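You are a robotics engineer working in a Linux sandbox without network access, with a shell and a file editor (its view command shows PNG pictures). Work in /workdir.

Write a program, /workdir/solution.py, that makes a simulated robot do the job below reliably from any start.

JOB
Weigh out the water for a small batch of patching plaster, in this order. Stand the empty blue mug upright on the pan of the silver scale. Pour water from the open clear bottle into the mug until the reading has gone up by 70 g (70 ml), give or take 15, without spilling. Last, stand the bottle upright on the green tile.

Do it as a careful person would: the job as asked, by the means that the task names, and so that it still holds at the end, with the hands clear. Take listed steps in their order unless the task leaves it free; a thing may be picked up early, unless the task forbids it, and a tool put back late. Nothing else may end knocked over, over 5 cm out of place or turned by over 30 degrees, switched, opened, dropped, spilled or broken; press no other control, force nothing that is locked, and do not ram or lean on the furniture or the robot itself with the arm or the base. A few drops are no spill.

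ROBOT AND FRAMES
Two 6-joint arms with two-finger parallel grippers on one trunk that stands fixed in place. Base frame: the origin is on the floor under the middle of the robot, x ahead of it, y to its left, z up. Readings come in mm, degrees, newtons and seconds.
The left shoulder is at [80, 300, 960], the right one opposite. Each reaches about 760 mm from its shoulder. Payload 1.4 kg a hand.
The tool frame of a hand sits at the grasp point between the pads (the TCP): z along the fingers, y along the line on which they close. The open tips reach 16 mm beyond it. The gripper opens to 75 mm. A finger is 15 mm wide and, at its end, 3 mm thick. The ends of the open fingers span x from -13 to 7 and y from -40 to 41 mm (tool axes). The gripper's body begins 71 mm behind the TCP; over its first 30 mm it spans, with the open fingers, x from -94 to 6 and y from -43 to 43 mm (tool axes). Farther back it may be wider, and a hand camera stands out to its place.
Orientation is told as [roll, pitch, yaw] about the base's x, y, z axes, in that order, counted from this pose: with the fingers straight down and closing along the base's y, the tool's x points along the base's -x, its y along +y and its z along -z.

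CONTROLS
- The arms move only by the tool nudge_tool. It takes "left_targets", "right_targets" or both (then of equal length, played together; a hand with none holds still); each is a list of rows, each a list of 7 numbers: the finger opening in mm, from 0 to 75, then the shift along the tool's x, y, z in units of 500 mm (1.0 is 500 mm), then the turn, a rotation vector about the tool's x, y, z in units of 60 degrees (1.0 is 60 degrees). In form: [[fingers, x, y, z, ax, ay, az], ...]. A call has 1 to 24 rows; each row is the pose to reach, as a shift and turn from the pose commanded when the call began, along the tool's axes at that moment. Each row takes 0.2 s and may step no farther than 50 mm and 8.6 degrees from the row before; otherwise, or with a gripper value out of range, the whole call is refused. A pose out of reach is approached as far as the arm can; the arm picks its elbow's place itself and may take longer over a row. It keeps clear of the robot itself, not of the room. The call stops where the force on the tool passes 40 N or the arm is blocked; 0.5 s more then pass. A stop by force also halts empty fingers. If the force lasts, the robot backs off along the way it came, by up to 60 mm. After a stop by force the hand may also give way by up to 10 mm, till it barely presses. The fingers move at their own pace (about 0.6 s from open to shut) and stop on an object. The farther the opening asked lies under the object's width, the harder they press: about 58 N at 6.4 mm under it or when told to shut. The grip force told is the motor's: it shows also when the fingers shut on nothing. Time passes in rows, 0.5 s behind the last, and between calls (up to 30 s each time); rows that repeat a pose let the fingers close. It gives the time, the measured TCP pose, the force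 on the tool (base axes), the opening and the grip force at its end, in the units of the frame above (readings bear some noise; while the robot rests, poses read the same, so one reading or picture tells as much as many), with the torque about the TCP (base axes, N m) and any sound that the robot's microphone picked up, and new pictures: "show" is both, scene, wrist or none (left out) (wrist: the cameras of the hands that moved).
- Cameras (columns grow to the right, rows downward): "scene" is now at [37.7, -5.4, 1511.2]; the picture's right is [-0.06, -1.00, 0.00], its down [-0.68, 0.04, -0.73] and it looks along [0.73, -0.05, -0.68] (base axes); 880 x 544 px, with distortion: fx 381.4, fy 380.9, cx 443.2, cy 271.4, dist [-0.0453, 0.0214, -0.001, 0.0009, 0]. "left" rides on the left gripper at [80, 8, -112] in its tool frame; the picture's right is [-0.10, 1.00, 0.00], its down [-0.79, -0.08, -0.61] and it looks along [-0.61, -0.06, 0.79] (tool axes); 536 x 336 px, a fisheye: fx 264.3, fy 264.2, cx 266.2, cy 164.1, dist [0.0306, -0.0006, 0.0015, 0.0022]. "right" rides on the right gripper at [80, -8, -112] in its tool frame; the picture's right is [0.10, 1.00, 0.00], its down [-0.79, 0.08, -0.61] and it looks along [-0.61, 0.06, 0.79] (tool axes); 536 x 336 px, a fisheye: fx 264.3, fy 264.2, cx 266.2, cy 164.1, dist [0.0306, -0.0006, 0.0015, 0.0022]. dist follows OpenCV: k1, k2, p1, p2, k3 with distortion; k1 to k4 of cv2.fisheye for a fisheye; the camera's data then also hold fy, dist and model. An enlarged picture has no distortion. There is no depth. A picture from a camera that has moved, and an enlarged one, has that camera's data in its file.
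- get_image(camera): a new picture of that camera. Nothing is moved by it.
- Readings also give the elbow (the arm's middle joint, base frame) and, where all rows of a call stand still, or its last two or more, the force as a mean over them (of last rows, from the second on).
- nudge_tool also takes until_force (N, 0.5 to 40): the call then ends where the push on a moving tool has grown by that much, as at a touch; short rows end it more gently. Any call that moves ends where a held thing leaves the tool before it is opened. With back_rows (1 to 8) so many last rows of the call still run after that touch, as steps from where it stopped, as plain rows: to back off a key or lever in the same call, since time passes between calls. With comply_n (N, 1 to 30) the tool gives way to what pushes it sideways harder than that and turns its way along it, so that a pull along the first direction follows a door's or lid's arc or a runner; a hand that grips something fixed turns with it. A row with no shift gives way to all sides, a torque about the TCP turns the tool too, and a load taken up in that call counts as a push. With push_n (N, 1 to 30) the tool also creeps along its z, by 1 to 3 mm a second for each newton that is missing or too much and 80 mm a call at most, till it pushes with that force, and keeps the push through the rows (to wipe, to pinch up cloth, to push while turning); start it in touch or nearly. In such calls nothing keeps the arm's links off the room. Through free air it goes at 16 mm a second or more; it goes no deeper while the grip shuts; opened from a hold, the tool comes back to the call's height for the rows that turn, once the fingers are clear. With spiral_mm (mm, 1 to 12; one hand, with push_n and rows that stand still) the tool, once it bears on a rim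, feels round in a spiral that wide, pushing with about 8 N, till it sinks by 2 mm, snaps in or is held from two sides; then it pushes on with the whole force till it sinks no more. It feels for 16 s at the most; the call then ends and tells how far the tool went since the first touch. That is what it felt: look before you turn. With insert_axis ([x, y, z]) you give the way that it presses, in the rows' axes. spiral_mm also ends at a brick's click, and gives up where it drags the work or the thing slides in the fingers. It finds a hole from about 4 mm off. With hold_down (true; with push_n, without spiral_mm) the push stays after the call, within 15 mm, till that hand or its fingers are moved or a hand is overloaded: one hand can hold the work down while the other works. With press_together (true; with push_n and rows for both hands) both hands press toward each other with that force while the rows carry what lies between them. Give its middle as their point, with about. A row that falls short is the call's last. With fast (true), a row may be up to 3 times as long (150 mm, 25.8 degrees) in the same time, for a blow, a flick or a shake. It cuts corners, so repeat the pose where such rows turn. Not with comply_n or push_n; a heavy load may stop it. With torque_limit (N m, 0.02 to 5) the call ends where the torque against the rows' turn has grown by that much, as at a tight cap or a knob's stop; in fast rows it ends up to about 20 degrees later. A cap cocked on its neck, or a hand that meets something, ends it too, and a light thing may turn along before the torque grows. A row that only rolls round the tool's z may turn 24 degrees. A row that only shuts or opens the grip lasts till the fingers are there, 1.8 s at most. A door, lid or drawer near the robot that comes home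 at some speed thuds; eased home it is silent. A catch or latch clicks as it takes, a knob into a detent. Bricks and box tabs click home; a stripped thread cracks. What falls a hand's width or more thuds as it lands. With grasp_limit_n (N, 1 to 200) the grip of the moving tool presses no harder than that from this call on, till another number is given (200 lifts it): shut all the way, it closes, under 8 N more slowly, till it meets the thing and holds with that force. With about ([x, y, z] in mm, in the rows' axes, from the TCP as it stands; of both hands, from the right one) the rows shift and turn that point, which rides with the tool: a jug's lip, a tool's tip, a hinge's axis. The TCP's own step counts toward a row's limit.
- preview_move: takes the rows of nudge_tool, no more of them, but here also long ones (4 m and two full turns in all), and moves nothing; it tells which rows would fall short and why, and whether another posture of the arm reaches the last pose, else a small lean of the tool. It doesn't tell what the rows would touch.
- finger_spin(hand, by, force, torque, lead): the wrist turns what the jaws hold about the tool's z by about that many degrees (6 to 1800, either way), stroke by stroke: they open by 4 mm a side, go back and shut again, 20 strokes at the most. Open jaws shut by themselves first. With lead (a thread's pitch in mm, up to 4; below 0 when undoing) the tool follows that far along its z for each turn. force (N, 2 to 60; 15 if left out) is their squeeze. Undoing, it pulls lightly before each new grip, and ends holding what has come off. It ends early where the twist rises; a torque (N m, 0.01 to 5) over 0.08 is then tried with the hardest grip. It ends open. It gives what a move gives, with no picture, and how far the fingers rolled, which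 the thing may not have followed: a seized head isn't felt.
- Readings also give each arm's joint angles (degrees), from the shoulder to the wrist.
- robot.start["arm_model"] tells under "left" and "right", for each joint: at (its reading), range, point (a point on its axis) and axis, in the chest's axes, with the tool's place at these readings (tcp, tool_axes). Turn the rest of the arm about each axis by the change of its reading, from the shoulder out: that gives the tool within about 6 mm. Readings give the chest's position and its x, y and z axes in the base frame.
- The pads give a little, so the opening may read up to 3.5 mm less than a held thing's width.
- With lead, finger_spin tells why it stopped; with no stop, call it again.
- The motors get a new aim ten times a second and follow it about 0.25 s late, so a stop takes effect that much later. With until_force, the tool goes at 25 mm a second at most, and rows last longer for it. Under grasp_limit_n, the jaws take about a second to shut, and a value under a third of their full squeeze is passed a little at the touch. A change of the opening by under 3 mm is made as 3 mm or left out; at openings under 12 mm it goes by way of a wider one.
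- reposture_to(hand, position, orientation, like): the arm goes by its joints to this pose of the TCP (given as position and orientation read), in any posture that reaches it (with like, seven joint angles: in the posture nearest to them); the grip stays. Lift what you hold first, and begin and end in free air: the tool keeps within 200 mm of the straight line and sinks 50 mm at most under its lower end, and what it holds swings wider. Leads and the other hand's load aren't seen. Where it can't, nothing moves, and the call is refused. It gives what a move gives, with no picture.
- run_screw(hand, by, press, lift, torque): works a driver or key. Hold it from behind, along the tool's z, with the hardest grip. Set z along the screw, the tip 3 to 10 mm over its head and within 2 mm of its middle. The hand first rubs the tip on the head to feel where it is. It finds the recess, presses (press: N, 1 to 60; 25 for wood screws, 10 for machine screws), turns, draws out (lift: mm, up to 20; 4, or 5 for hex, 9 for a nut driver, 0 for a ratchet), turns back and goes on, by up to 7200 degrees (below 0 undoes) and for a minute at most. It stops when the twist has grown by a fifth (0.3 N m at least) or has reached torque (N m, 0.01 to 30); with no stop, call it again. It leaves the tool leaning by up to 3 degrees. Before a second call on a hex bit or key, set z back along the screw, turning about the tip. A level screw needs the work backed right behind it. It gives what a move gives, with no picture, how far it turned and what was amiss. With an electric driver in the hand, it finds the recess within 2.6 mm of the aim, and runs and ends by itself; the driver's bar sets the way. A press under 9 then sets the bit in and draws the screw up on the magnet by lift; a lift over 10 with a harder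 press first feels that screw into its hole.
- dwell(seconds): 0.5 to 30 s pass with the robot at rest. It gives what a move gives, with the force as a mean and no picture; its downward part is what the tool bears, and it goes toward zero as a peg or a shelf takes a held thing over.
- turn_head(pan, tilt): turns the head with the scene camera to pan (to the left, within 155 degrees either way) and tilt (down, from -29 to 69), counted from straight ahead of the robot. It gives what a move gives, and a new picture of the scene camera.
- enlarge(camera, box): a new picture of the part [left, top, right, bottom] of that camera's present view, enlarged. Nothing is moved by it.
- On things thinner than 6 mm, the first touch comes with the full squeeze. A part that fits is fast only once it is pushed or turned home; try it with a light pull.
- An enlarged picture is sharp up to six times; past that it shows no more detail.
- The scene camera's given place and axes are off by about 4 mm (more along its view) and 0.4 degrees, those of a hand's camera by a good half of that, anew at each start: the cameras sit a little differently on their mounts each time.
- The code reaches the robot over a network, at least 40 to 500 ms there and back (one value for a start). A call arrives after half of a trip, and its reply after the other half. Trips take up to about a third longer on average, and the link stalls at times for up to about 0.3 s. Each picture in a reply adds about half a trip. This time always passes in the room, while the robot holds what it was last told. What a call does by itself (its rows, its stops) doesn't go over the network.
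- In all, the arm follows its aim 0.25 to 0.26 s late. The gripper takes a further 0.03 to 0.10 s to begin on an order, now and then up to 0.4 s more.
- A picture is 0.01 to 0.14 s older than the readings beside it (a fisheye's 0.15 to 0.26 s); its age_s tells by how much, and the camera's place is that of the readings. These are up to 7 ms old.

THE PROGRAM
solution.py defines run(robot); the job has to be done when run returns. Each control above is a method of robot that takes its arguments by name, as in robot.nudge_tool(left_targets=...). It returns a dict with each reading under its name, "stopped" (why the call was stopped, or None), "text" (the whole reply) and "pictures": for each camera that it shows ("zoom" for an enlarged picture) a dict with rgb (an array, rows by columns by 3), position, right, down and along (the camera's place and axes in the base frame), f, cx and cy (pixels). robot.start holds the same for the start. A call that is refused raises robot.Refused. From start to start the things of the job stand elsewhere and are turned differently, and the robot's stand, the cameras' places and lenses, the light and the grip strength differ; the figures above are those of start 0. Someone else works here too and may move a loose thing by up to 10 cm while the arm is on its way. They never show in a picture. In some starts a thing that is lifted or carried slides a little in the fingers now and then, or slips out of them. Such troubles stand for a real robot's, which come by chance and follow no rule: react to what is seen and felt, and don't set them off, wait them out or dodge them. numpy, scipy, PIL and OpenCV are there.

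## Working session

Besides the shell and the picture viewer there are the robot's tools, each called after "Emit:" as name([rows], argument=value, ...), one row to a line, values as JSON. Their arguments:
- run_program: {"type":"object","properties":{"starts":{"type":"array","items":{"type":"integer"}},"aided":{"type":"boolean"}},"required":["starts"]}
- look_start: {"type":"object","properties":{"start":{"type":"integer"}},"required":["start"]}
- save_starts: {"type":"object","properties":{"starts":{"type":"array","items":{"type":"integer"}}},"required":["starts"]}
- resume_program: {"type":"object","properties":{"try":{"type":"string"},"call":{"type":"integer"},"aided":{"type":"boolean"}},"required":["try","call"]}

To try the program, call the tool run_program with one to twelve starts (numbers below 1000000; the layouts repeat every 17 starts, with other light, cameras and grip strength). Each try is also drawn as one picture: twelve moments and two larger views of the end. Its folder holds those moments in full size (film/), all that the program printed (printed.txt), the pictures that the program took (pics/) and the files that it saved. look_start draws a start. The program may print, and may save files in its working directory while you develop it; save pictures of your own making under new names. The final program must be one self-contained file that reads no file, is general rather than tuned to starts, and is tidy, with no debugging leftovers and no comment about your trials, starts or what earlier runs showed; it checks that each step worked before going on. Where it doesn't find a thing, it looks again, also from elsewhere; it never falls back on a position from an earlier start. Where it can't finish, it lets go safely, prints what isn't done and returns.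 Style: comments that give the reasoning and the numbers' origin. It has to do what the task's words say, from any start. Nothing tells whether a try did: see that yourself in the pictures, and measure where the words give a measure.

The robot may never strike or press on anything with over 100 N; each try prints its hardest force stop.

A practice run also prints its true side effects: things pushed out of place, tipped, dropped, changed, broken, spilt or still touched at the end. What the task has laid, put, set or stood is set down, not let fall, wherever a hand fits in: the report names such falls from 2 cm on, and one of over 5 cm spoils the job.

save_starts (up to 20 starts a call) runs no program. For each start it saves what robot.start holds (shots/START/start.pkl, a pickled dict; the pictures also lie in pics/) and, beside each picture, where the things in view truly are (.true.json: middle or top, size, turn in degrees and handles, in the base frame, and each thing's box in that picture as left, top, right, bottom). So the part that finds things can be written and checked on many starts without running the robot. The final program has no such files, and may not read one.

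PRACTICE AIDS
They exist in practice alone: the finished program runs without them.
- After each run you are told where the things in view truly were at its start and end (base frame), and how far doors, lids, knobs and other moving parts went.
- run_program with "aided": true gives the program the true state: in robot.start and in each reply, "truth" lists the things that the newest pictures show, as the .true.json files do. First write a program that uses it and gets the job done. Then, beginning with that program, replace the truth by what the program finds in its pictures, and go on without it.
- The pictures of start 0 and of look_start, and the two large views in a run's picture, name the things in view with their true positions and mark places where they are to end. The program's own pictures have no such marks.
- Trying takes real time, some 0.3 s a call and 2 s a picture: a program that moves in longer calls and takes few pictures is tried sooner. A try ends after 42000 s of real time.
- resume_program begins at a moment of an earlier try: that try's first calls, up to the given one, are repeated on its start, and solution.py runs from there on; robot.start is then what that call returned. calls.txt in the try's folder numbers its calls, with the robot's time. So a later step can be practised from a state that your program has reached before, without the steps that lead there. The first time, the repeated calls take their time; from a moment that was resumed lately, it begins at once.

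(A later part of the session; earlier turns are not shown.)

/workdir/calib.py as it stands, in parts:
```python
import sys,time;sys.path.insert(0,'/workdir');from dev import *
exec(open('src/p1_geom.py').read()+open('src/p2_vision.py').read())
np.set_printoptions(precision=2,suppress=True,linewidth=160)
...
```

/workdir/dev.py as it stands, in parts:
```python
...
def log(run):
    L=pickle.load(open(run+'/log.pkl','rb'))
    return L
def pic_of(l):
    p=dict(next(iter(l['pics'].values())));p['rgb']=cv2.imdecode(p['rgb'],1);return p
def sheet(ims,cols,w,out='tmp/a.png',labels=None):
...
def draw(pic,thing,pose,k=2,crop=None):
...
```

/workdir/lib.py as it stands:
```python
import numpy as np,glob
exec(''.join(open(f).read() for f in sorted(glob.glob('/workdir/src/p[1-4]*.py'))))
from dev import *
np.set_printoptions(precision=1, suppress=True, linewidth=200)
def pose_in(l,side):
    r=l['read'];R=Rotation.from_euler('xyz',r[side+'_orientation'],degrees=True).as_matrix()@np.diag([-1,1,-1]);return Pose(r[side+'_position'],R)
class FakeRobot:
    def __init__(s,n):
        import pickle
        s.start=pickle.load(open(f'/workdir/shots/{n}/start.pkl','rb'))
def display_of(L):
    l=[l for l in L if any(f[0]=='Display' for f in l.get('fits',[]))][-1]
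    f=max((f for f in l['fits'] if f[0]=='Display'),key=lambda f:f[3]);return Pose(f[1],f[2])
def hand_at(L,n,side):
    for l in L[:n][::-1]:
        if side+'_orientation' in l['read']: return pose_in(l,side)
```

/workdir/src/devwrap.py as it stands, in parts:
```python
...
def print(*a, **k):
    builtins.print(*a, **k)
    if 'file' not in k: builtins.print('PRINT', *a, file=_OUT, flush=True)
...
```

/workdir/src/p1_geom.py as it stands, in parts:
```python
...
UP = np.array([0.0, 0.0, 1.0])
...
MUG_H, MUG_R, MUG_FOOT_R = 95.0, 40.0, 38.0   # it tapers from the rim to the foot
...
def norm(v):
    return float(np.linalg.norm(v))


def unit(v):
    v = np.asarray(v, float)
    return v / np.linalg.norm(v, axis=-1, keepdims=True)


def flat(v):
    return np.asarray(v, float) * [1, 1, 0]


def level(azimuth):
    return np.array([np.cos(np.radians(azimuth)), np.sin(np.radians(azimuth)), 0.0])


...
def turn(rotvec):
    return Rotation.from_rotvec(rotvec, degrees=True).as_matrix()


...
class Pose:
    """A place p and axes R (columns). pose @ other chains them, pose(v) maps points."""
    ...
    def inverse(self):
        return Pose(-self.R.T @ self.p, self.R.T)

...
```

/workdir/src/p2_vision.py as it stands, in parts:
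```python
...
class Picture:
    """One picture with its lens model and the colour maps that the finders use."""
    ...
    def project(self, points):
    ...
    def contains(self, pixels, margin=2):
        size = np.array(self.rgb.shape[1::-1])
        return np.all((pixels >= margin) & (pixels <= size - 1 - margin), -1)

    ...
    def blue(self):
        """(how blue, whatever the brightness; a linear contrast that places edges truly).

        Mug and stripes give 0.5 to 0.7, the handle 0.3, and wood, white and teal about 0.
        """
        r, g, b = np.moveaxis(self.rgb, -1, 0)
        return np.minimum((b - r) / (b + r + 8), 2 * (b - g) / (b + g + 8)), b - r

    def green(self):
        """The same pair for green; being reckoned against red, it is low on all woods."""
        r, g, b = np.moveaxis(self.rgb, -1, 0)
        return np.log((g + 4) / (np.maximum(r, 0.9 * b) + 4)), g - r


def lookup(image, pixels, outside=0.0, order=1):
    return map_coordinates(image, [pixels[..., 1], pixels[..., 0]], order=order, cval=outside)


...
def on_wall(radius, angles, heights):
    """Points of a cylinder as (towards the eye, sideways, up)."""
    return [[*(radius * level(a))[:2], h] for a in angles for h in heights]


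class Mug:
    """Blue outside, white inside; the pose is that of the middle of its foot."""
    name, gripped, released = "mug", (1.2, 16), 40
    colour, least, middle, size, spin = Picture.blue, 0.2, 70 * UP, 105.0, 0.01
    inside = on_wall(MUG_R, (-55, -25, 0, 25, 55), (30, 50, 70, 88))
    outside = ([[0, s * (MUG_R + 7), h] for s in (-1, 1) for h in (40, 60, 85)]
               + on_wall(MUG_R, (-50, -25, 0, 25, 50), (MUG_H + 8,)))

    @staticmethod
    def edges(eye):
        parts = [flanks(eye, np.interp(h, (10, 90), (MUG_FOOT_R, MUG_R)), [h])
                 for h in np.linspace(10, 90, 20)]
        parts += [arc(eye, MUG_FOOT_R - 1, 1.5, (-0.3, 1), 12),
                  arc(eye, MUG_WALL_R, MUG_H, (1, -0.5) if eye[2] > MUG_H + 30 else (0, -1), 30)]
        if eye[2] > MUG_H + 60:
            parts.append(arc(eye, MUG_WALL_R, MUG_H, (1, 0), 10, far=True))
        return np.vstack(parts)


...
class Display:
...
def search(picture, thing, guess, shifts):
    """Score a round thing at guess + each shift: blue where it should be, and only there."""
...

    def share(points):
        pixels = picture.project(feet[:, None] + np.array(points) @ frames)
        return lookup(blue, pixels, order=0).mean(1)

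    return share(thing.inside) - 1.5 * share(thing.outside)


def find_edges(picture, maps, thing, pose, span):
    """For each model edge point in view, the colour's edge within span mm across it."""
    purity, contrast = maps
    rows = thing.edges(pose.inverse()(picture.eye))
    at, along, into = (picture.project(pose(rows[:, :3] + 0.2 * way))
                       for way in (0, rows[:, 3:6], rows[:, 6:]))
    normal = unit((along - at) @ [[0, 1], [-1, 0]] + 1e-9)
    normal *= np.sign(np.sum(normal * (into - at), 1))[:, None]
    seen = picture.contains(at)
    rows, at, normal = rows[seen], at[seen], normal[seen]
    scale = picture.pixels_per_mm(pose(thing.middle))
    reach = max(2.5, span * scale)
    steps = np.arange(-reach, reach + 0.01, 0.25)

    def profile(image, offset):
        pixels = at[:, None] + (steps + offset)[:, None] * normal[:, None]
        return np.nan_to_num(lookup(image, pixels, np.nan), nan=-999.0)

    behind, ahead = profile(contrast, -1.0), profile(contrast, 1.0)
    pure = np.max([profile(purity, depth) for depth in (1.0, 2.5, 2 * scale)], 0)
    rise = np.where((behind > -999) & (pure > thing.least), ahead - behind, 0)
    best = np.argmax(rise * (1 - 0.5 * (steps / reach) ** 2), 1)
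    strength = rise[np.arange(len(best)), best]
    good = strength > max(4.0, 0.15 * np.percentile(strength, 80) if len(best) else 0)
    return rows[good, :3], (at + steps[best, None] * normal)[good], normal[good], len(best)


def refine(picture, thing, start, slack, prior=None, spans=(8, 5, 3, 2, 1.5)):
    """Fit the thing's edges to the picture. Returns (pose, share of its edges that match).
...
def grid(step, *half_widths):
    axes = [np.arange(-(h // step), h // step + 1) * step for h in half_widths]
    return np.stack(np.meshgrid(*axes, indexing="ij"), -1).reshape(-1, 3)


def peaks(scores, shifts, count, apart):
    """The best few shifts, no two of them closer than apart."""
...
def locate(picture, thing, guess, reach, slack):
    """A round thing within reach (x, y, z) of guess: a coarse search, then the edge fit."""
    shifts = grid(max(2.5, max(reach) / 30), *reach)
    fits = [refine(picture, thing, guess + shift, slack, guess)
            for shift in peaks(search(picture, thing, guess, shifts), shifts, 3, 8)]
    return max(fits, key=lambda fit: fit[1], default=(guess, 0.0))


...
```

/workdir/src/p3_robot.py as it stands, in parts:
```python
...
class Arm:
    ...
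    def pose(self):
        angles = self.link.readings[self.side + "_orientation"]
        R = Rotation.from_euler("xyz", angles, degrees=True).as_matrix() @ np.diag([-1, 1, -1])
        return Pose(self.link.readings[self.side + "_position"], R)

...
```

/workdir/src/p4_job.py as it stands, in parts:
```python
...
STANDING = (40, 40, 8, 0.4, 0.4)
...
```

```bash
cd /workdir && rm -f tmp/a.png; cat >> lib.py <<'E'
def overlay(run,ns,cols=4,w=340,out='tmp/a.png'):
    L=log(run) if isinstance(run,str) else run;ims=[];lab=[]
    for n in ns:
        l=L[n-1];p=Picture(pic_of(l))
        if l.get('fits'):
            f=max(l['fits'],key=lambda f:f[3]);ims.append(draw(p,globals()[f[0]],Pose(f[1],f[2]),k=1));lab.append('%d q%.2f'%(n,f[3]))
        else: ims.append(p.data['rgb']);lab.append(n)
    sheet(ims,cols,w,out,lab)
E
python - <<'E'
from lib import *
L=log('runs/007_start0')
print([(l['n'],l['t'],l['truth']['mug']['centre']) for l in L[7:15]])
L6=log('runs/007_start6')
overlay(L+L6,[11,12,14,17,23,len(L)+27,len(L)+32,len(L)+33])
E
```

```text
[(8, 11.8, [505.0, 241.0, 942.0]), (9, 11.8, [505.0, 241.0, 942.0]), (10, 16.2, [522.0, 228.0, 943.0]), (11, 16.2, [548.0, 209.0, 943.0]), (12, 16.2, [583.0, 182.0, 943.0]), (13, 20.4, [583.0, 181.0, 942.0]), (14, 20.4, [583.0, 181.0, 942.0]), (15, 21.6, [583.0, 181.0, 942.0])]
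```

View /workdir/tmp/a.png

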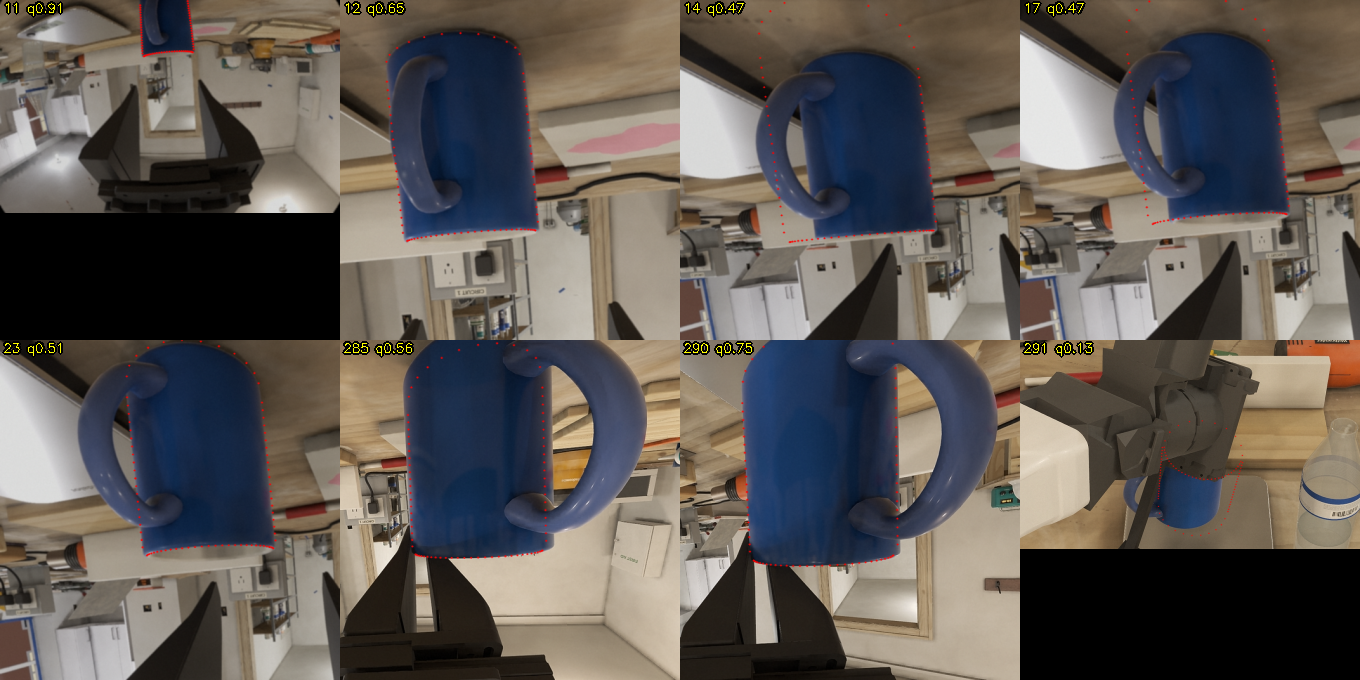

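```bash
cd /workdir && rm -f tmp/a.png; cat > tmp/mugres.py <<'E'
from lib import *
import matplotlib
E
python - <<'E'
from lib import *
rows=[]
for run in ('runs/005_start0','runs/006_start0','runs/007_start0','runs/007_start2','runs/007_start6'):
    L=log(run)
    for l in L:
        if l.get('fits') and l['fits'][0][0]=='Mug' and l['name']=='enlarge' and ('look' in l['tag'] or 'hold' in l['tag'] or 'in_hand' in l['tag']):
            p=Picture(pic_of(l));f=max(l['fits'],key=lambda f:f[3]);g=Pose(f[1],f[2])
            view=unit(flat(g.p-p.eye))
            q,s=max((refine(p,Mug,g+view*d,(30,30,30,8,8),g,spans=(8,5,3,2,1.5,1.5)) for d in (0,-12,12,24,36)),key=lambda x:x[1])
            pts,pix,nrm,c=find_edges(p,Mug.colour(p),Mug,q,3);e=np.sum((pix-p.project(q(pts)))*nrm,1)
            sc=p.data['f']/((q(pts)-p.eye)@p.axes[:,2]);e=-e/sc
            fl=(pts[:,2]>5)&(pts[:,2]<94)
            prof=[np.median(e[fl&(abs(pts[:,2]-h)<7)]) if (fl&(abs(pts[:,2]-h)<7)).any() else np.nan for h in (14,27,40,53,66,79,88)]
            eye=q.inverse()(p.eye)
            print(run[5:],l['n'],l['tag'].split('/')[-3][:6],'q %.2f->%.2f'%(f[3],s),'d',q(70*UP)-g(70*UP),'eye %.0f %.0f'%(norm(flat(eye)),eye[2]),np.array(prof),'foot %.1f rim %.1f'%(np.median(e[pts[:,2]<5]) if (pts[:,2]<5).any() else np.nan,np.median(e[pts[:,2]>94])))
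E
```

```text
005_start0 11 pick_m q 0.70->0.68 d [ 0.1 -0.  -0.2] eye 270 125 [-0.2 -0.3 -0.8  0.  -0.1 -0.2 -0.2] foot -0.0 rim 0.1
005_start0 14 approa q 0.49->0.49 d [-3.5  0.9  2.9] eye 161 129 [-2.6 -1.6 -1.4  1.  -0.6  0.1  0.3] foot 0.2 rim 0.0
005_start0 17 approa q 0.52->0.49 d [-2.5  0.5  2.2] eye 164 134 [ nan -1.8 -1.5  nan -1.   0.   0.2] foot 0.2 rim 0.0
005_start0 20 approa q 0.51->0.47 d [-6.5  3.8  7. ] eye 156 141 [-0.5 -0.1 -1.   nan -2.5 -0.   0. ] foot -0.1 rim 0.0
005_start0 23 approa q 0.62->0.63 d [-0.5  0.3  0.3] eye 143 89 [ nan -1.4 -0.1 -0.2 -1.3  0.1 -0.1] foot 0.0 rim 0.0
005_start0 28 approa q 0.60->0.61 d [-0.5  0.4  0.4] eye 144 96 [ nan -1.5 -0.3 -0.2 -1.   0.1  0.1] foot -0.0 rim -0.0
005_start0 32 pick_m q 0.57->0.57 d [ 0.  -0.1  0. ] eye 148 113 [-0.5 -0.3  0.1 -0.  -0.1  0.2  0.1] foot 0.2 rim 0.1
005_start0 36 place_ q 0.74->0.77 d [ 2.5 -2.4 -1.5] eye 150 111 [-0.6 -0.3 -0.   0.  -0.1  1.2  1.1] foot 0.7 rim -0.0
005_start0 39 place_ q 0.83->0.79 d [ 0.9 -0.9 -0.7] eye 146 114 [-0.7  0.1 -0.1 -0.2 -0.1  0.2  0.2] foot 0.1 rim -0.0
005_start0 42 place_ q 0.79->0.80 d [ 1.  -1.  -0.7] eye 145 115 [-0.5 -0.  -0.1 -0.1 -0.2  0.2  0.2] foot 0.2 rim 0.0
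006_start0 11 pick_m q 0.65->0.65 d [ 0.3 -0.1 -0.1] eye 263 117 [-0.5 -0.7  0.2  0.1 -0.  -0.  -0. ] foot 0.9 rim -0.0
006_start0 14 approa q 0.55->0.57 d [-0.3  0.1  0.1] eye 165 104 [-0.5 -0.7  0.1 -0.6 -0.2  0.4  0.4] foot 1.5 rim -0.0
006_start0 17 approa q 0.60->0.59 d [-0.1  0.   0.3] eye 169 113 [-0.  -0.7  0.  -0.8 -0.3  0.2  0.3] foot 0.8 rim -0.0
006_start0 20 approa q 0.65->0.65 d [ 0.1 -0.  -0. ] eye 143 67 [-1.6  nan -0.2 -0.1 -0.3 -0.4 -1.2] foot 0.0 rim 0.0
006_start0 25 approa q 0.63->0.63 d [-2.4  2.  -0.7] eye 146 71 [-1.5 -1.5 -0.3 -0.3 -0.1 -0.4 -1.4] foot -0.1 rim 0.0
006_start0 28 approa q 0.63->0.63 d [ 0.  0. -0.] eye 144 72 [-1.3 -1.7  0.2 -0.2  0.  -0.3 -0.3] foot -0.0 rim 0.0
006_start0 30 approa q 0.61->0.62 d [ 0.1 -0.1 -0.1] eye 145 71 [-1.5 -1.7  0.1 -0.3 -0.2 -0.4 -0.7] foot 0.0 rim 0.0
006_start0 34 pick_m q 0.63->0.65 d [ 1.  -0.3 -0.1] eye 145 93 [-2.5 -1.9 -0.9 -0.4 -0.3  0.2  0.1] foot -0.0 rim -0.0
006_start0 38 place_ q 0.78->0.73 d [ 1.6 -1.2 -0.5] eye 145 94 [-0.6 -0.7 -0.3 -0.1  0.  -0.1 -0.1] foot 0.1 rim 0.0
006_start0 41 place_ q 0.87->0.80 d [ 1.2 -1.  -0.5] eye 146 96 [-0.3 -0.4 -0.2 -0.1 -0.4  0.2  0.2] foot 0.3 rim 0.0
006_start0 44 place_ q 0.89->0.84 d [ 1.4 -1.5 -0.8] eye 147 97 [-0.4 -0.  -0.3 -0.  -0.3 -0.6  0.1] foot 0.3 rim -0.0Traceback (most recent call last):
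  File "<stdin>", line 15, in <module>
IndexError: list index out of range
```

```bash
cd /workdir && python - <<'E'
s=open('src/p2_vision.py').read()
s=s.replace("inside = on_wall(MUG_R, (-55, -25, 0, 25, 55), (30, 50, 70, 88))","inside = on_wall(MUG_R - 1, (-62, -45, -20, 20, 45, 62), (30, 50, 70, 88))")
s=s.replace('''    def share(points):
        pixels = picture.project(feet[:, None] + np.array(points) @ frames)
        return lookup(blue, pixels, order=0).mean(1)

    return share(thing.inside) - 1.5 * share(thing.outside)
''','''    def share(points):
        pixels = picture.project(feet[:, None] + np.array(points) @ frames)
        in_view = np.maximum(picture.contains(pixels, 0).sum(1), 0.6 * len(points))
        return lookup(blue, pixels, order=0).sum(1) / in_view

    return share(thing.inside) - 1.5 * share(thing.outside)
''')
s=s.replace('''    shifts = grid(max(2.5, max(reach) / 30), *reach)
    fits = [refine(picture, thing, guess + shift, slack, guess)
            for shift in peaks(search(picture, thing, guess, shifts), shifts, 3, 8)]
    return max(fits, key=lambda fit: fit[1], default=(guess, 0.0))
''','''    shifts = grid(3, *reach)
    fits = [refine(picture, thing, guess + shift, slack, guess + shift)
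            for shift in peaks(search(picture, thing, guess, shifts), shifts, 3, 10)]
    return max(fits, key=lambda fit: fit[1] + coverage(picture, thing, fit[0]),
               default=(guess, 0.0))
''')
s=s.replace('''def find_edges(''','''def coverage(picture, thing, pose):
    """That score for one pose. Edges alone can match on one side at a wrong distance."""
    return float(search(picture, thing, pose, np.zeros((1, 3)))[0])


def find_edges(''')
open('src/p2_vision.py','w').write(s)
E
cat > t_move.py <<'E'
from lib import *
import time,sys
rng=np.random.default_rng(0)
for run in sys.argv[1:]:
    L=log(run);seen=0
    for l in L:
        if l.get('fits') and l['name']=='enlarge' and 'look' in l['tag']:
            seen+=1
            if seen%2: continue
            p=Picture(pic_of(l));f=max(l['fits'],key=lambda f:f[3]);g=Pose(f[1],f[2]);th=globals()[f[0]]
            t=time.time();q,s=locate(p,th,g,(42,42,15),(15,15,15,1.5,1.5));dt=time.time()-t
            out=[]
            for k in range(8):
                view=unit(flat(g.p-p.eye))
                d=(turn(UP*rng.normal(0,25))@view*rng.choice([-1,1]) if k<6 else level(rng.uniform(0,360)))*rng.uniform(5,100)
                r,s2=locate(p,th,q+d,(42,42,15),(15,15,15,1.5,1.5));c=coverage(p,th,r)
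                e=norm(r(th.middle)-q(th.middle));j=norm(flat(r(th.middle)-(q+d)(th.middle)))
                if e>4 and s2>0.4: out.append('d%.0f e%.0f j%.0f q%.2f c%.2f'%(norm(d),e,j,s2,c))
            print(run[5:],l['n'],f[0][0],'q %.2f->%.2f c %.2f'%(f[3],s,coverage(p,th,q)),q(th.middle)-g(th.middle),'%.1fs'%dt,out)
E
python t_move.py runs/007_start0 runs/007_start2 runs/007_start6 | cut -c1-200
```

```text
007_start0 14 M q 0.47->0.82 c 0.76 [ 35.6 -10.1  -4.1] 0.1s ['d82 e37 j47 q0.46 c0.64', 'd74 e35 j40 q0.60 c0.58', 'd94 e79 j50 q0.54 c0.57', 'd86 e35 j59 q0.63 c0.57', 'd74 e38 j41 q0.46 c0.64']
007_start0 20 M q 0.51->0.74 c 0.70 [20.8 -4.7 -4.7] 0.1s ['d100 e107 j20 q0.49 c0.60', 'd90 e46 j46 q0.44 c0.58']
007_start0 34 M q 0.54->0.54 c 0.81 [ 0.2 -0.1 -0.1] 0.1s ['d61 e19 j47 q0.49 c0.75', 'd90 e48 j45 q0.51 c0.57', 'd80 e18 j66 q0.49 c0.75', 'd88 e38 j56 q0.47 c0.56']
007_start0 40 M q 0.67->0.67 c 0.71 [-0.  0.  0.] 0.1s ['d93 e31 j64 q0.45 c0.51', 'd96 e36 j61 q0.44 c0.55']
007_start0 45 M q 0.67->0.66 c 0.61 [ 0.1 -0.1 -0. ] 0.1s ['d77 e23 j55 q0.57 c0.58', 'd75 e22 j55 q0.59 c0.59']
007_start0 92 B q 0.91->0.91 c 1.00 [0.1 0.  0.1] 0.1s []
007_start0 97 B q 0.79->0.79 c 0.87 [0.2 0.1 0.2] 0.1s []
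007_start0 115 M q 0.74->0.74 c 0.88 [ 0.   0.2 -0.1] 0.1s ['d65 e19 j48 q0.50 c0.61', 'd91 e15 j76 q0.60 c0.97', 'd83 e18 j66 q0.48 c0.62']
007_start2 17 M q 0.67->0.67 c 0.74 [ 0.1 -0.1  0.1] 0.1s ['d95 e55 j40 q0.59 c0.53', 'd79 e53 j56 q0.62 c0.46', 'd89 e39 j50 q0.61 c0.54']
007_start2 21 M q 0.55->0.56 c 0.64 [-0.3  0.1 -0.1] 0.1s ['d82 e14 j69 q0.42 c0.43', 'd93 e52 j44 q0.43 c0.42', 'd60 e5 j59 q0.57 c0.53']
007_start2 26 M q 0.51->0.50 c 0.66 [ 4.6 -1.2  1.8] 0.1s ['d55 e5 j51 q0.46 c0.74', 'd61 e9 j55 q0.51 c0.55', 'd69 e5 j73 q0.48 c0.64', 'd60 e4 j57 q0.54 c0.64']
007_start2 68 B q 0.84->0.85 c 0.90 [0.2 0.  0.2] 0.1s []
007_start2 74 B q 0.68->0.69 c 0.82 [0.5 0.1 0.5] 0.1s []
007_start2 91 M q 0.79->0.80 c 0.81 [0. 0. 0.] 0.1s ['d84 e8 j77 q0.66 c0.85', 'd88 e12 j76 q0.66 c0.88', 'd80 e7 j74 q0.65 c0.85']
007_start6 15 M q 0.59->0.58 c 0.72 [ 4.6 -0.4 -0.3] 0.1s ['d76 e44 j35 q0.47 c0.59', 'd72 e46 j26 q0.54 c0.55', 'd98 e60 j40 q0.49 c0.44', 'd53 e5 j48 q0.59 c0.68', 'd87 e45 j42 q0.50 c0.57']
007_start6 19 M q 0.51->0.50 c 0.65 [ 3.  -0.2  1.3] 0.1s ['d78 e35 j51 q0.41 c0.52', 'd14 e6 j20 q0.51 c0.68', 'd50 e6 j45 q0.50 c0.67', 'd94 e39 j58 q0.40 c0.53', 'd60 e7 j55 q0.52 c0.68', 'd73 e13 
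007_start6 59 M q 0.51->0.48 c 0.75 [18.8 -4.6 -1.3] 0.1s ['d56 e19 j40 q0.52 c0.71', 'd100 e56 j53 q0.51 c0.61', 'd42 e19 j58 q0.52 c0.71', 'd47 e19 j28 q0.52 c0.71', 'd74 e8 j66 q0.48 c0.71', 'd90 e
007_start6 64 M q 0.49->0.49 c 0.74 [ 0.8 -0.1  0.1] 0.1s ['d95 e87 j8 q0.44 c0.53', 'd54 e26 j37 q0.51 c0.54', 'd89 e76 j40 q0.41 c0.55', 'd58 e28 j31 q0.49 c0.54', 'd58 e33 j55 q0.51 c0.51']
007_start6 72 M q 0.60->0.59 c 0.65 [ 0.1 -0.   0.1] 0.1s []
007_start6 77 M q 0.62->0.62 c 0.67 [ 0. -0.  0.] 0.1s ['d76 e13 j65 q0.45 c0.59']
007_start6 128 B q 0.89->0.89 c 0.99 [0.1 0.  0.1] 0.1s []
007_start6 135 B q 0.78->0.78 c 0.90 [0.2 0.1 0.2] 0.1s []
007_start6 153 M q 0.74->0.74 c 0.65 [-0.1 -0.4  0.2] 0.1s ['d77 e9 j69 q0.67 c0.67']
```

```bash
cd /workdir && rm -f tmp/a.png; python - <<'E'
from lib import *
ims=[];lab=[]
for run,ns in (('runs/007_start6',(15,19,59,64)),('runs/007_start2',(21,26))):
  L=log(run)
  for n in ns:
    l=L[n-1];p=Picture(pic_of(l));f=max(l['fits'],key=lambda f:f[3]);g=Pose(f[1],f[2])
    q,s=locate(p,Mug,g,(42,42,15),(15,15,15,1.5,1.5))
    im=draw(p,Mug,q,k=1);pts,pix,nrm,c=find_edges(p,Mug.colour(p),Mug,q,3)
    for x in pix: cv2.circle(im,tuple(x.round().astype(int)),2,(0,255,0),-1)
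    T=l['truth'];tm=np.array(T['mug']['centre'])-19*level(T['mug']['yaw'])
    ims.append(im);lab.append('%d q%.2f %s'%(n,s,q(47.5*UP)-tm));print(n,'old',g(47.5*UP)-tm,'new',q(47.5*UP)-tm)
sheet(ims,3,450,labels=lab)
E
```

```text
15 old [ 3.3  3.4 12.8] new [ 7.8  2.9 12.5]
19 old [ 0.3  4.5 13.5] new [ 3.5  4.4 14.9]
59 old [-1.8  5.1 13.4] new [16.9  0.4 12.2]
64 old [3.7 4.6 8.5] new [4.6 4.6 8.6]
21 old [ 1.5 -5.8 -2.4] new [ 1.3 -5.7 -2.5]
26 old [ 0.5 -3.8 -2.1] new [ 4.8 -5.3 -0.4]
```

View /workdir/tmp/a.png

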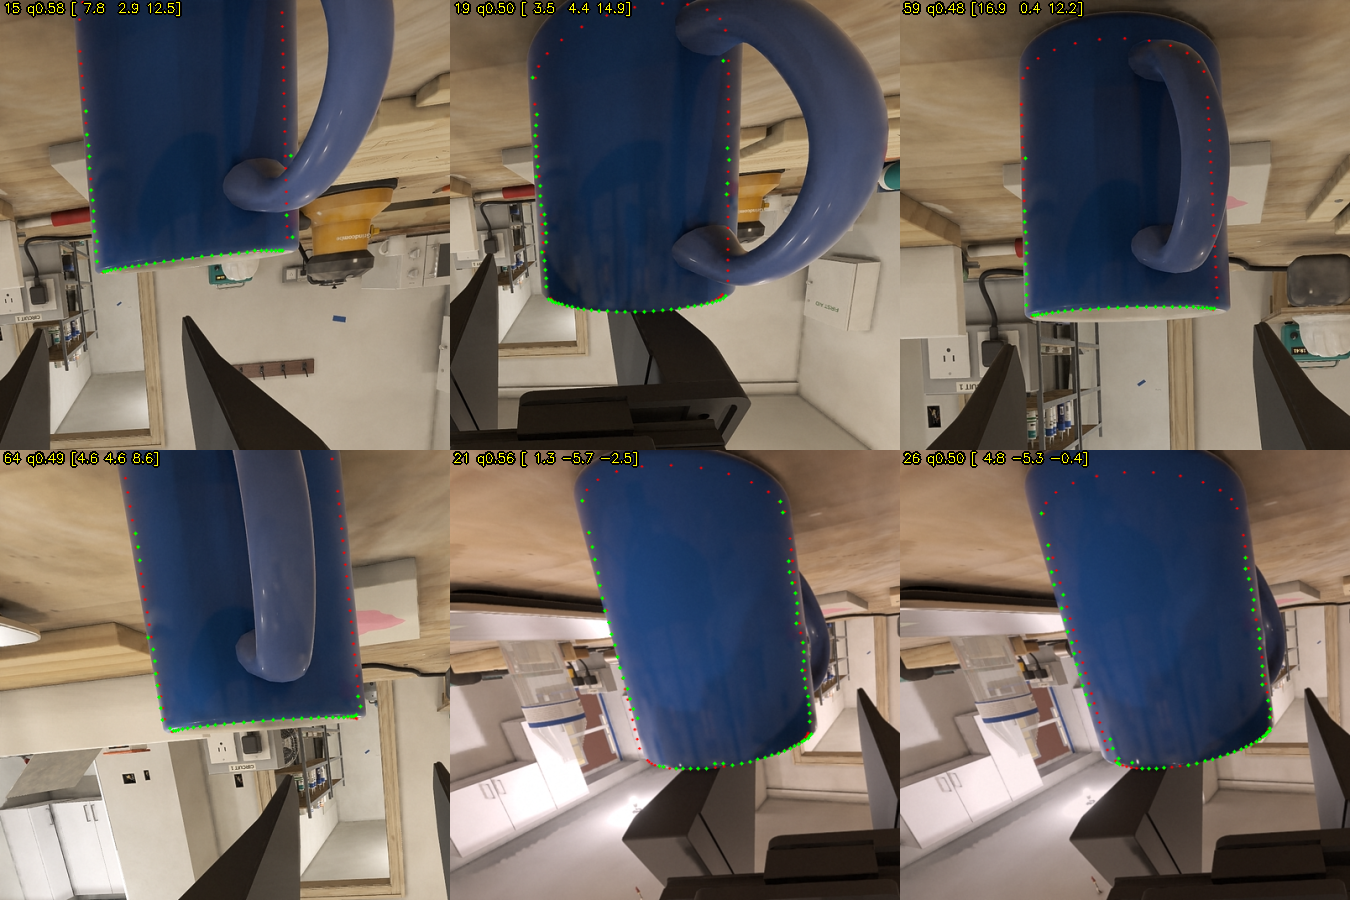

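```bash
cd /workdir && rm -f tmp/a.png; python - <<'E'
s=open('src/p2_vision.py').read()
s=s.replace('''    def green(self):''','''    def dark_blue(self):
        """The same for glaze, whose outline mirrors the room: it is not blue, but still dark."""
        purity, contrast = self.blue()
        return purity, contrast - self.rgb[..., 0]

    def green(self):''')
s=s.replace("Picture.blue, 0.2, 70 * UP","Picture.dark_blue, 0.2, 70 * UP")
s=s.replace("for depth in (1.0, 2.5, 2 * scale)], 0)","for depth in (1.0, 2.5, 2 * scale, 4.5 * scale)], 0)")
open('src/p2_vision.py','w').write(s)
E
cat > t_mug.py <<'E'
from lib import *
import sys
R={}
for run in sys.argv[1:]:
    L=log(run)
    for l in L:
        if l.get('fits') and l['fits'][0][0]=='Mug' and l['name']=='enlarge':
            kind=[k for k in ('watch','inspect','pour/look','approach','look','check_hold','in_hand') if k in l['tag']]
            if not kind or (kind[0]=='watch' and l['n']%10): continue
            p=Picture(pic_of(l));f=max(l['fits'],key=lambda f:f[3]);g=Pose(f[1],f[2])
            if kind[0] in('watch','inspect'): q,s=refine(p,Mug,g,STANDING)
            else: q,s=locate(p,Mug,g,(42,42,15),(15,15,15,4,4))
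            pts,pix,nrm,c=find_edges(p,Mug.colour(p),Mug,q,2.5);e=np.sum((pix-p.project(q(pts)))*nrm,1)
            sc=p.data['f']/((q(pts)-p.eye)@p.axes[:,2]);e=-e/sc
            fl=(pts[:,2]>5)&(pts[:,2]<94)
            prof=[np.median(e[m]) if m.any() else np.nan for m in [fl&(abs(pts[:,2]-h)<7) for h in (14,27,40,53,66,79,88)]+[pts[:,2]<5,pts[:,2]>94]]
            T=l['truth'];tm=np.array(T['mug']['centre'])-19*level(T['mug']['yaw'])
            R.setdefault((run[5:],kind[0]),[]).append([100*f[3],100*s,100*coverage(p,Mug,q),*(q(47.5*UP)-tm),(q.p-g.p)@unit(flat(g.p-p.eye)),*prof])
import warnings;warnings.simplefilter('ignore')
for k,v in R.items():
    v=np.array(v);m=np.nanmedian(v,0);print(k[0],k[1].ljust(10),len(v),'q %.0f->%.0f min %.0f cov %.0f'%(m[0],m[1],v[:,1].min(),v[:,2].min()),'err',m[3:6],'sd',v[:,3:6].std(0),'dview %.1f'%m[6],m[7:])
E
python t_mug.py runs/006_start0 runs/007_*
```

```text
006_start0 inspect    2 q 72->85 min 84 cov 79 err [-1.6 -2.4  6.3] sd [2.4 0.3 1.4] dview -2.3 [-0.3  0.  -0.  -0.   0.  -0.1 -0.1 -0.  -0. ]
006_start0 look       2 q 59->76 min 62 cov 43 err [ 4.2  4.2 -6.1] sd [ 4.7  6.1 14.4] dview -0.5 [ 0.1 -0.   0.3  0.2  0.1 -0.2 -0.1  0.1 -0. ]
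006_start0 approach   6 q 62->82 min 78 cov 52 err [  1.3   0.6 -10.9] sd [1.2 0.7 1. ] dview -1.5 [-0.1  0.1  0.1  0.   0.1  0.  -0.  -0.   0. ]
006_start0 in_hand    4 q 82->85 min 82 cov 48 err [ 0.9  3.7 -6.1] sd [0.7 2.  1.1] dview 0.5 [ 0.1 -0.   0.1  0.1  0.1 -0.2 -0.2 -0.  -0. ]
007_start0 inspect    5 q 68->89 min 83 cov 79 err [ 0.4 -2.9  4.8] sd [1.8 0.4 1.3] dview -0.1 [-0.1  0.1 -0.  -0.   0.  -0.1 -0.1  0.  -0. ]
007_start0 look       2 q 59->78 min 77 cov 75 err [-15.7   8.9 -22.7] sd [15.7 10.7  1.8] dview -3.0 [ 0.   0.1  0.5  0.1 -0.1 -0.1 -0.1  0.1  0. ]
007_start0 approach   8 q 58->88 min 85 cov 61 err [ -0.2   0.  -13.8] sd [1.3 1.3 1.5] dview 1.2 [-0.2  0.1  0.2  0.1 -0.2  0.  -0.1 -0.   0. ]
007_start0 check_hold 4 q 76->87 min 87 cov 70 err [ 0.4  2.9 -7.6] sd [0.9 1.2 0.5] dview -0.2 [ 0.   0.2  0.2  0.1  0.  -0.2 -0.2 -0.  -0. ]
007_start0 pour/look  2 q 77->83 min 79 cov 85 err [ 0.6  8.3 13.9] sd [0.2 0.2 0. ] dview -0.7 [ 0.3  0.3  0.1  0.1 -0.2 -0.3 -0.2 -0.1 -0. ]
007_start0 watch      5 q 79->88 min 86 cov 83 err [ 0.8 -3.   4.4] sd [0.2 0.  0.2] dview -2.4 [ 0.1 -0.  -0.  -0.  -0.1  0.  -0.  -0.  -0. ]
007_start2 inspect    4 q 68->89 min 88 cov 83 err [10.  -1.2  0.8] sd [1.  1.6 0.6] dview 1.9 [-0.2  0.  -0.  -0.   0.  -0.1 -0.1  0.1  0.1]
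007_start2 look       1 q 61->87 min 87 cov 83 err [-0.4 -5.3 -6.8] sd [0. 0. 0.] dview -0.6 [ 0.2 -0.   0.2 -0.  -0.1 -0.1 -0.1  0.1 -0. ]
007_start2 approach   5 q 55->70 min 61 cov 53 err [-1.7 -0.8 -4.4] sd [0.4 1.  0.6] dview -5.1 [-0.  -0.4 -0.3  0.  -0.3 -0.2 -0.  -0.   0. ]
007_start2 check_hold 3 q 61->81 min 78 cov 66 err [-1.  -1.3 -2.3] sd [0.7 0.2 1.7] dview -5.2 [-0.2 -0.1 -0.  -0.2 -0.2 -0.  -0.3  0.3  0.1]
007_start2 pour/look  2 q 79->85 min 84 cov 78 err [2.4 2.5 5. ] sd [0. 0. 0.] dview -0.5 [ 0.1 -0.   0.   0.1  0.1  0.  -0.  -0.1  0. ]
007_start2 watch      5 q 61->81 min 80 cov 85 err [ 9.7 -1.2  1. ] sd [0.3 0.  0.3] dview 1.2 [-0.1  0.1 -0.  -0.  -0.  -0.  -0.2  0.   0. ]
007_start6 inspect    5 q 48->70 min 63 cov 68 err [ 1.1  3.5 -3.1] sd [1.7 0.4 1.9] dview 0.1 [-0.1 -0.1  0.   0.   0.  -0.1 -0.1  0.   0. ]
007_start6 look       2 q 52->67 min 66 cov 64 err [-2.2  4.6 13.2] sd [0.  0.1 0.3] dview -0.1 [-0.3  0.   0.1  0.2 -0.  -0.2 -0.3  0.   0. ]
007_start6 approach   10 q 58->78 min 66 cov 46 err [-3.8  2.9  8.5] sd [2.9 1.8 2.3] dview -5.6 [-0.2 -0.1 -0.   0.  -0.1 -0.1 -0.1  0.   0. ]
007_start6 check_hold 9 q 68->87 min 63 cov 54 err [-1.8  0.  11.5] sd [1.4 2.3 2. ] dview -0.1 [ 0.  -0.  -0.1  0.  -0.1 -0.1 -0.3  0.   0. ]
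007_start6 pour/look  2 q 74->79 min 78 cov 57 err [-0.4  2.2 12.2] sd [0.  0.2 0.2] dview -0.1 [ 0.3  0.3 -0.7 -0.4  0.1 -0.4 -0.6 -0.  -0.1]
007_start6 watch      4 q 52->70 min 69 cov 74 err [ 1.   3.5 -3.2] sd [0.3 0.  0.3] dview -0.4 [-0.1  0.   0.   0.   0.  -0.1 -0.1  0.   0. ]
```

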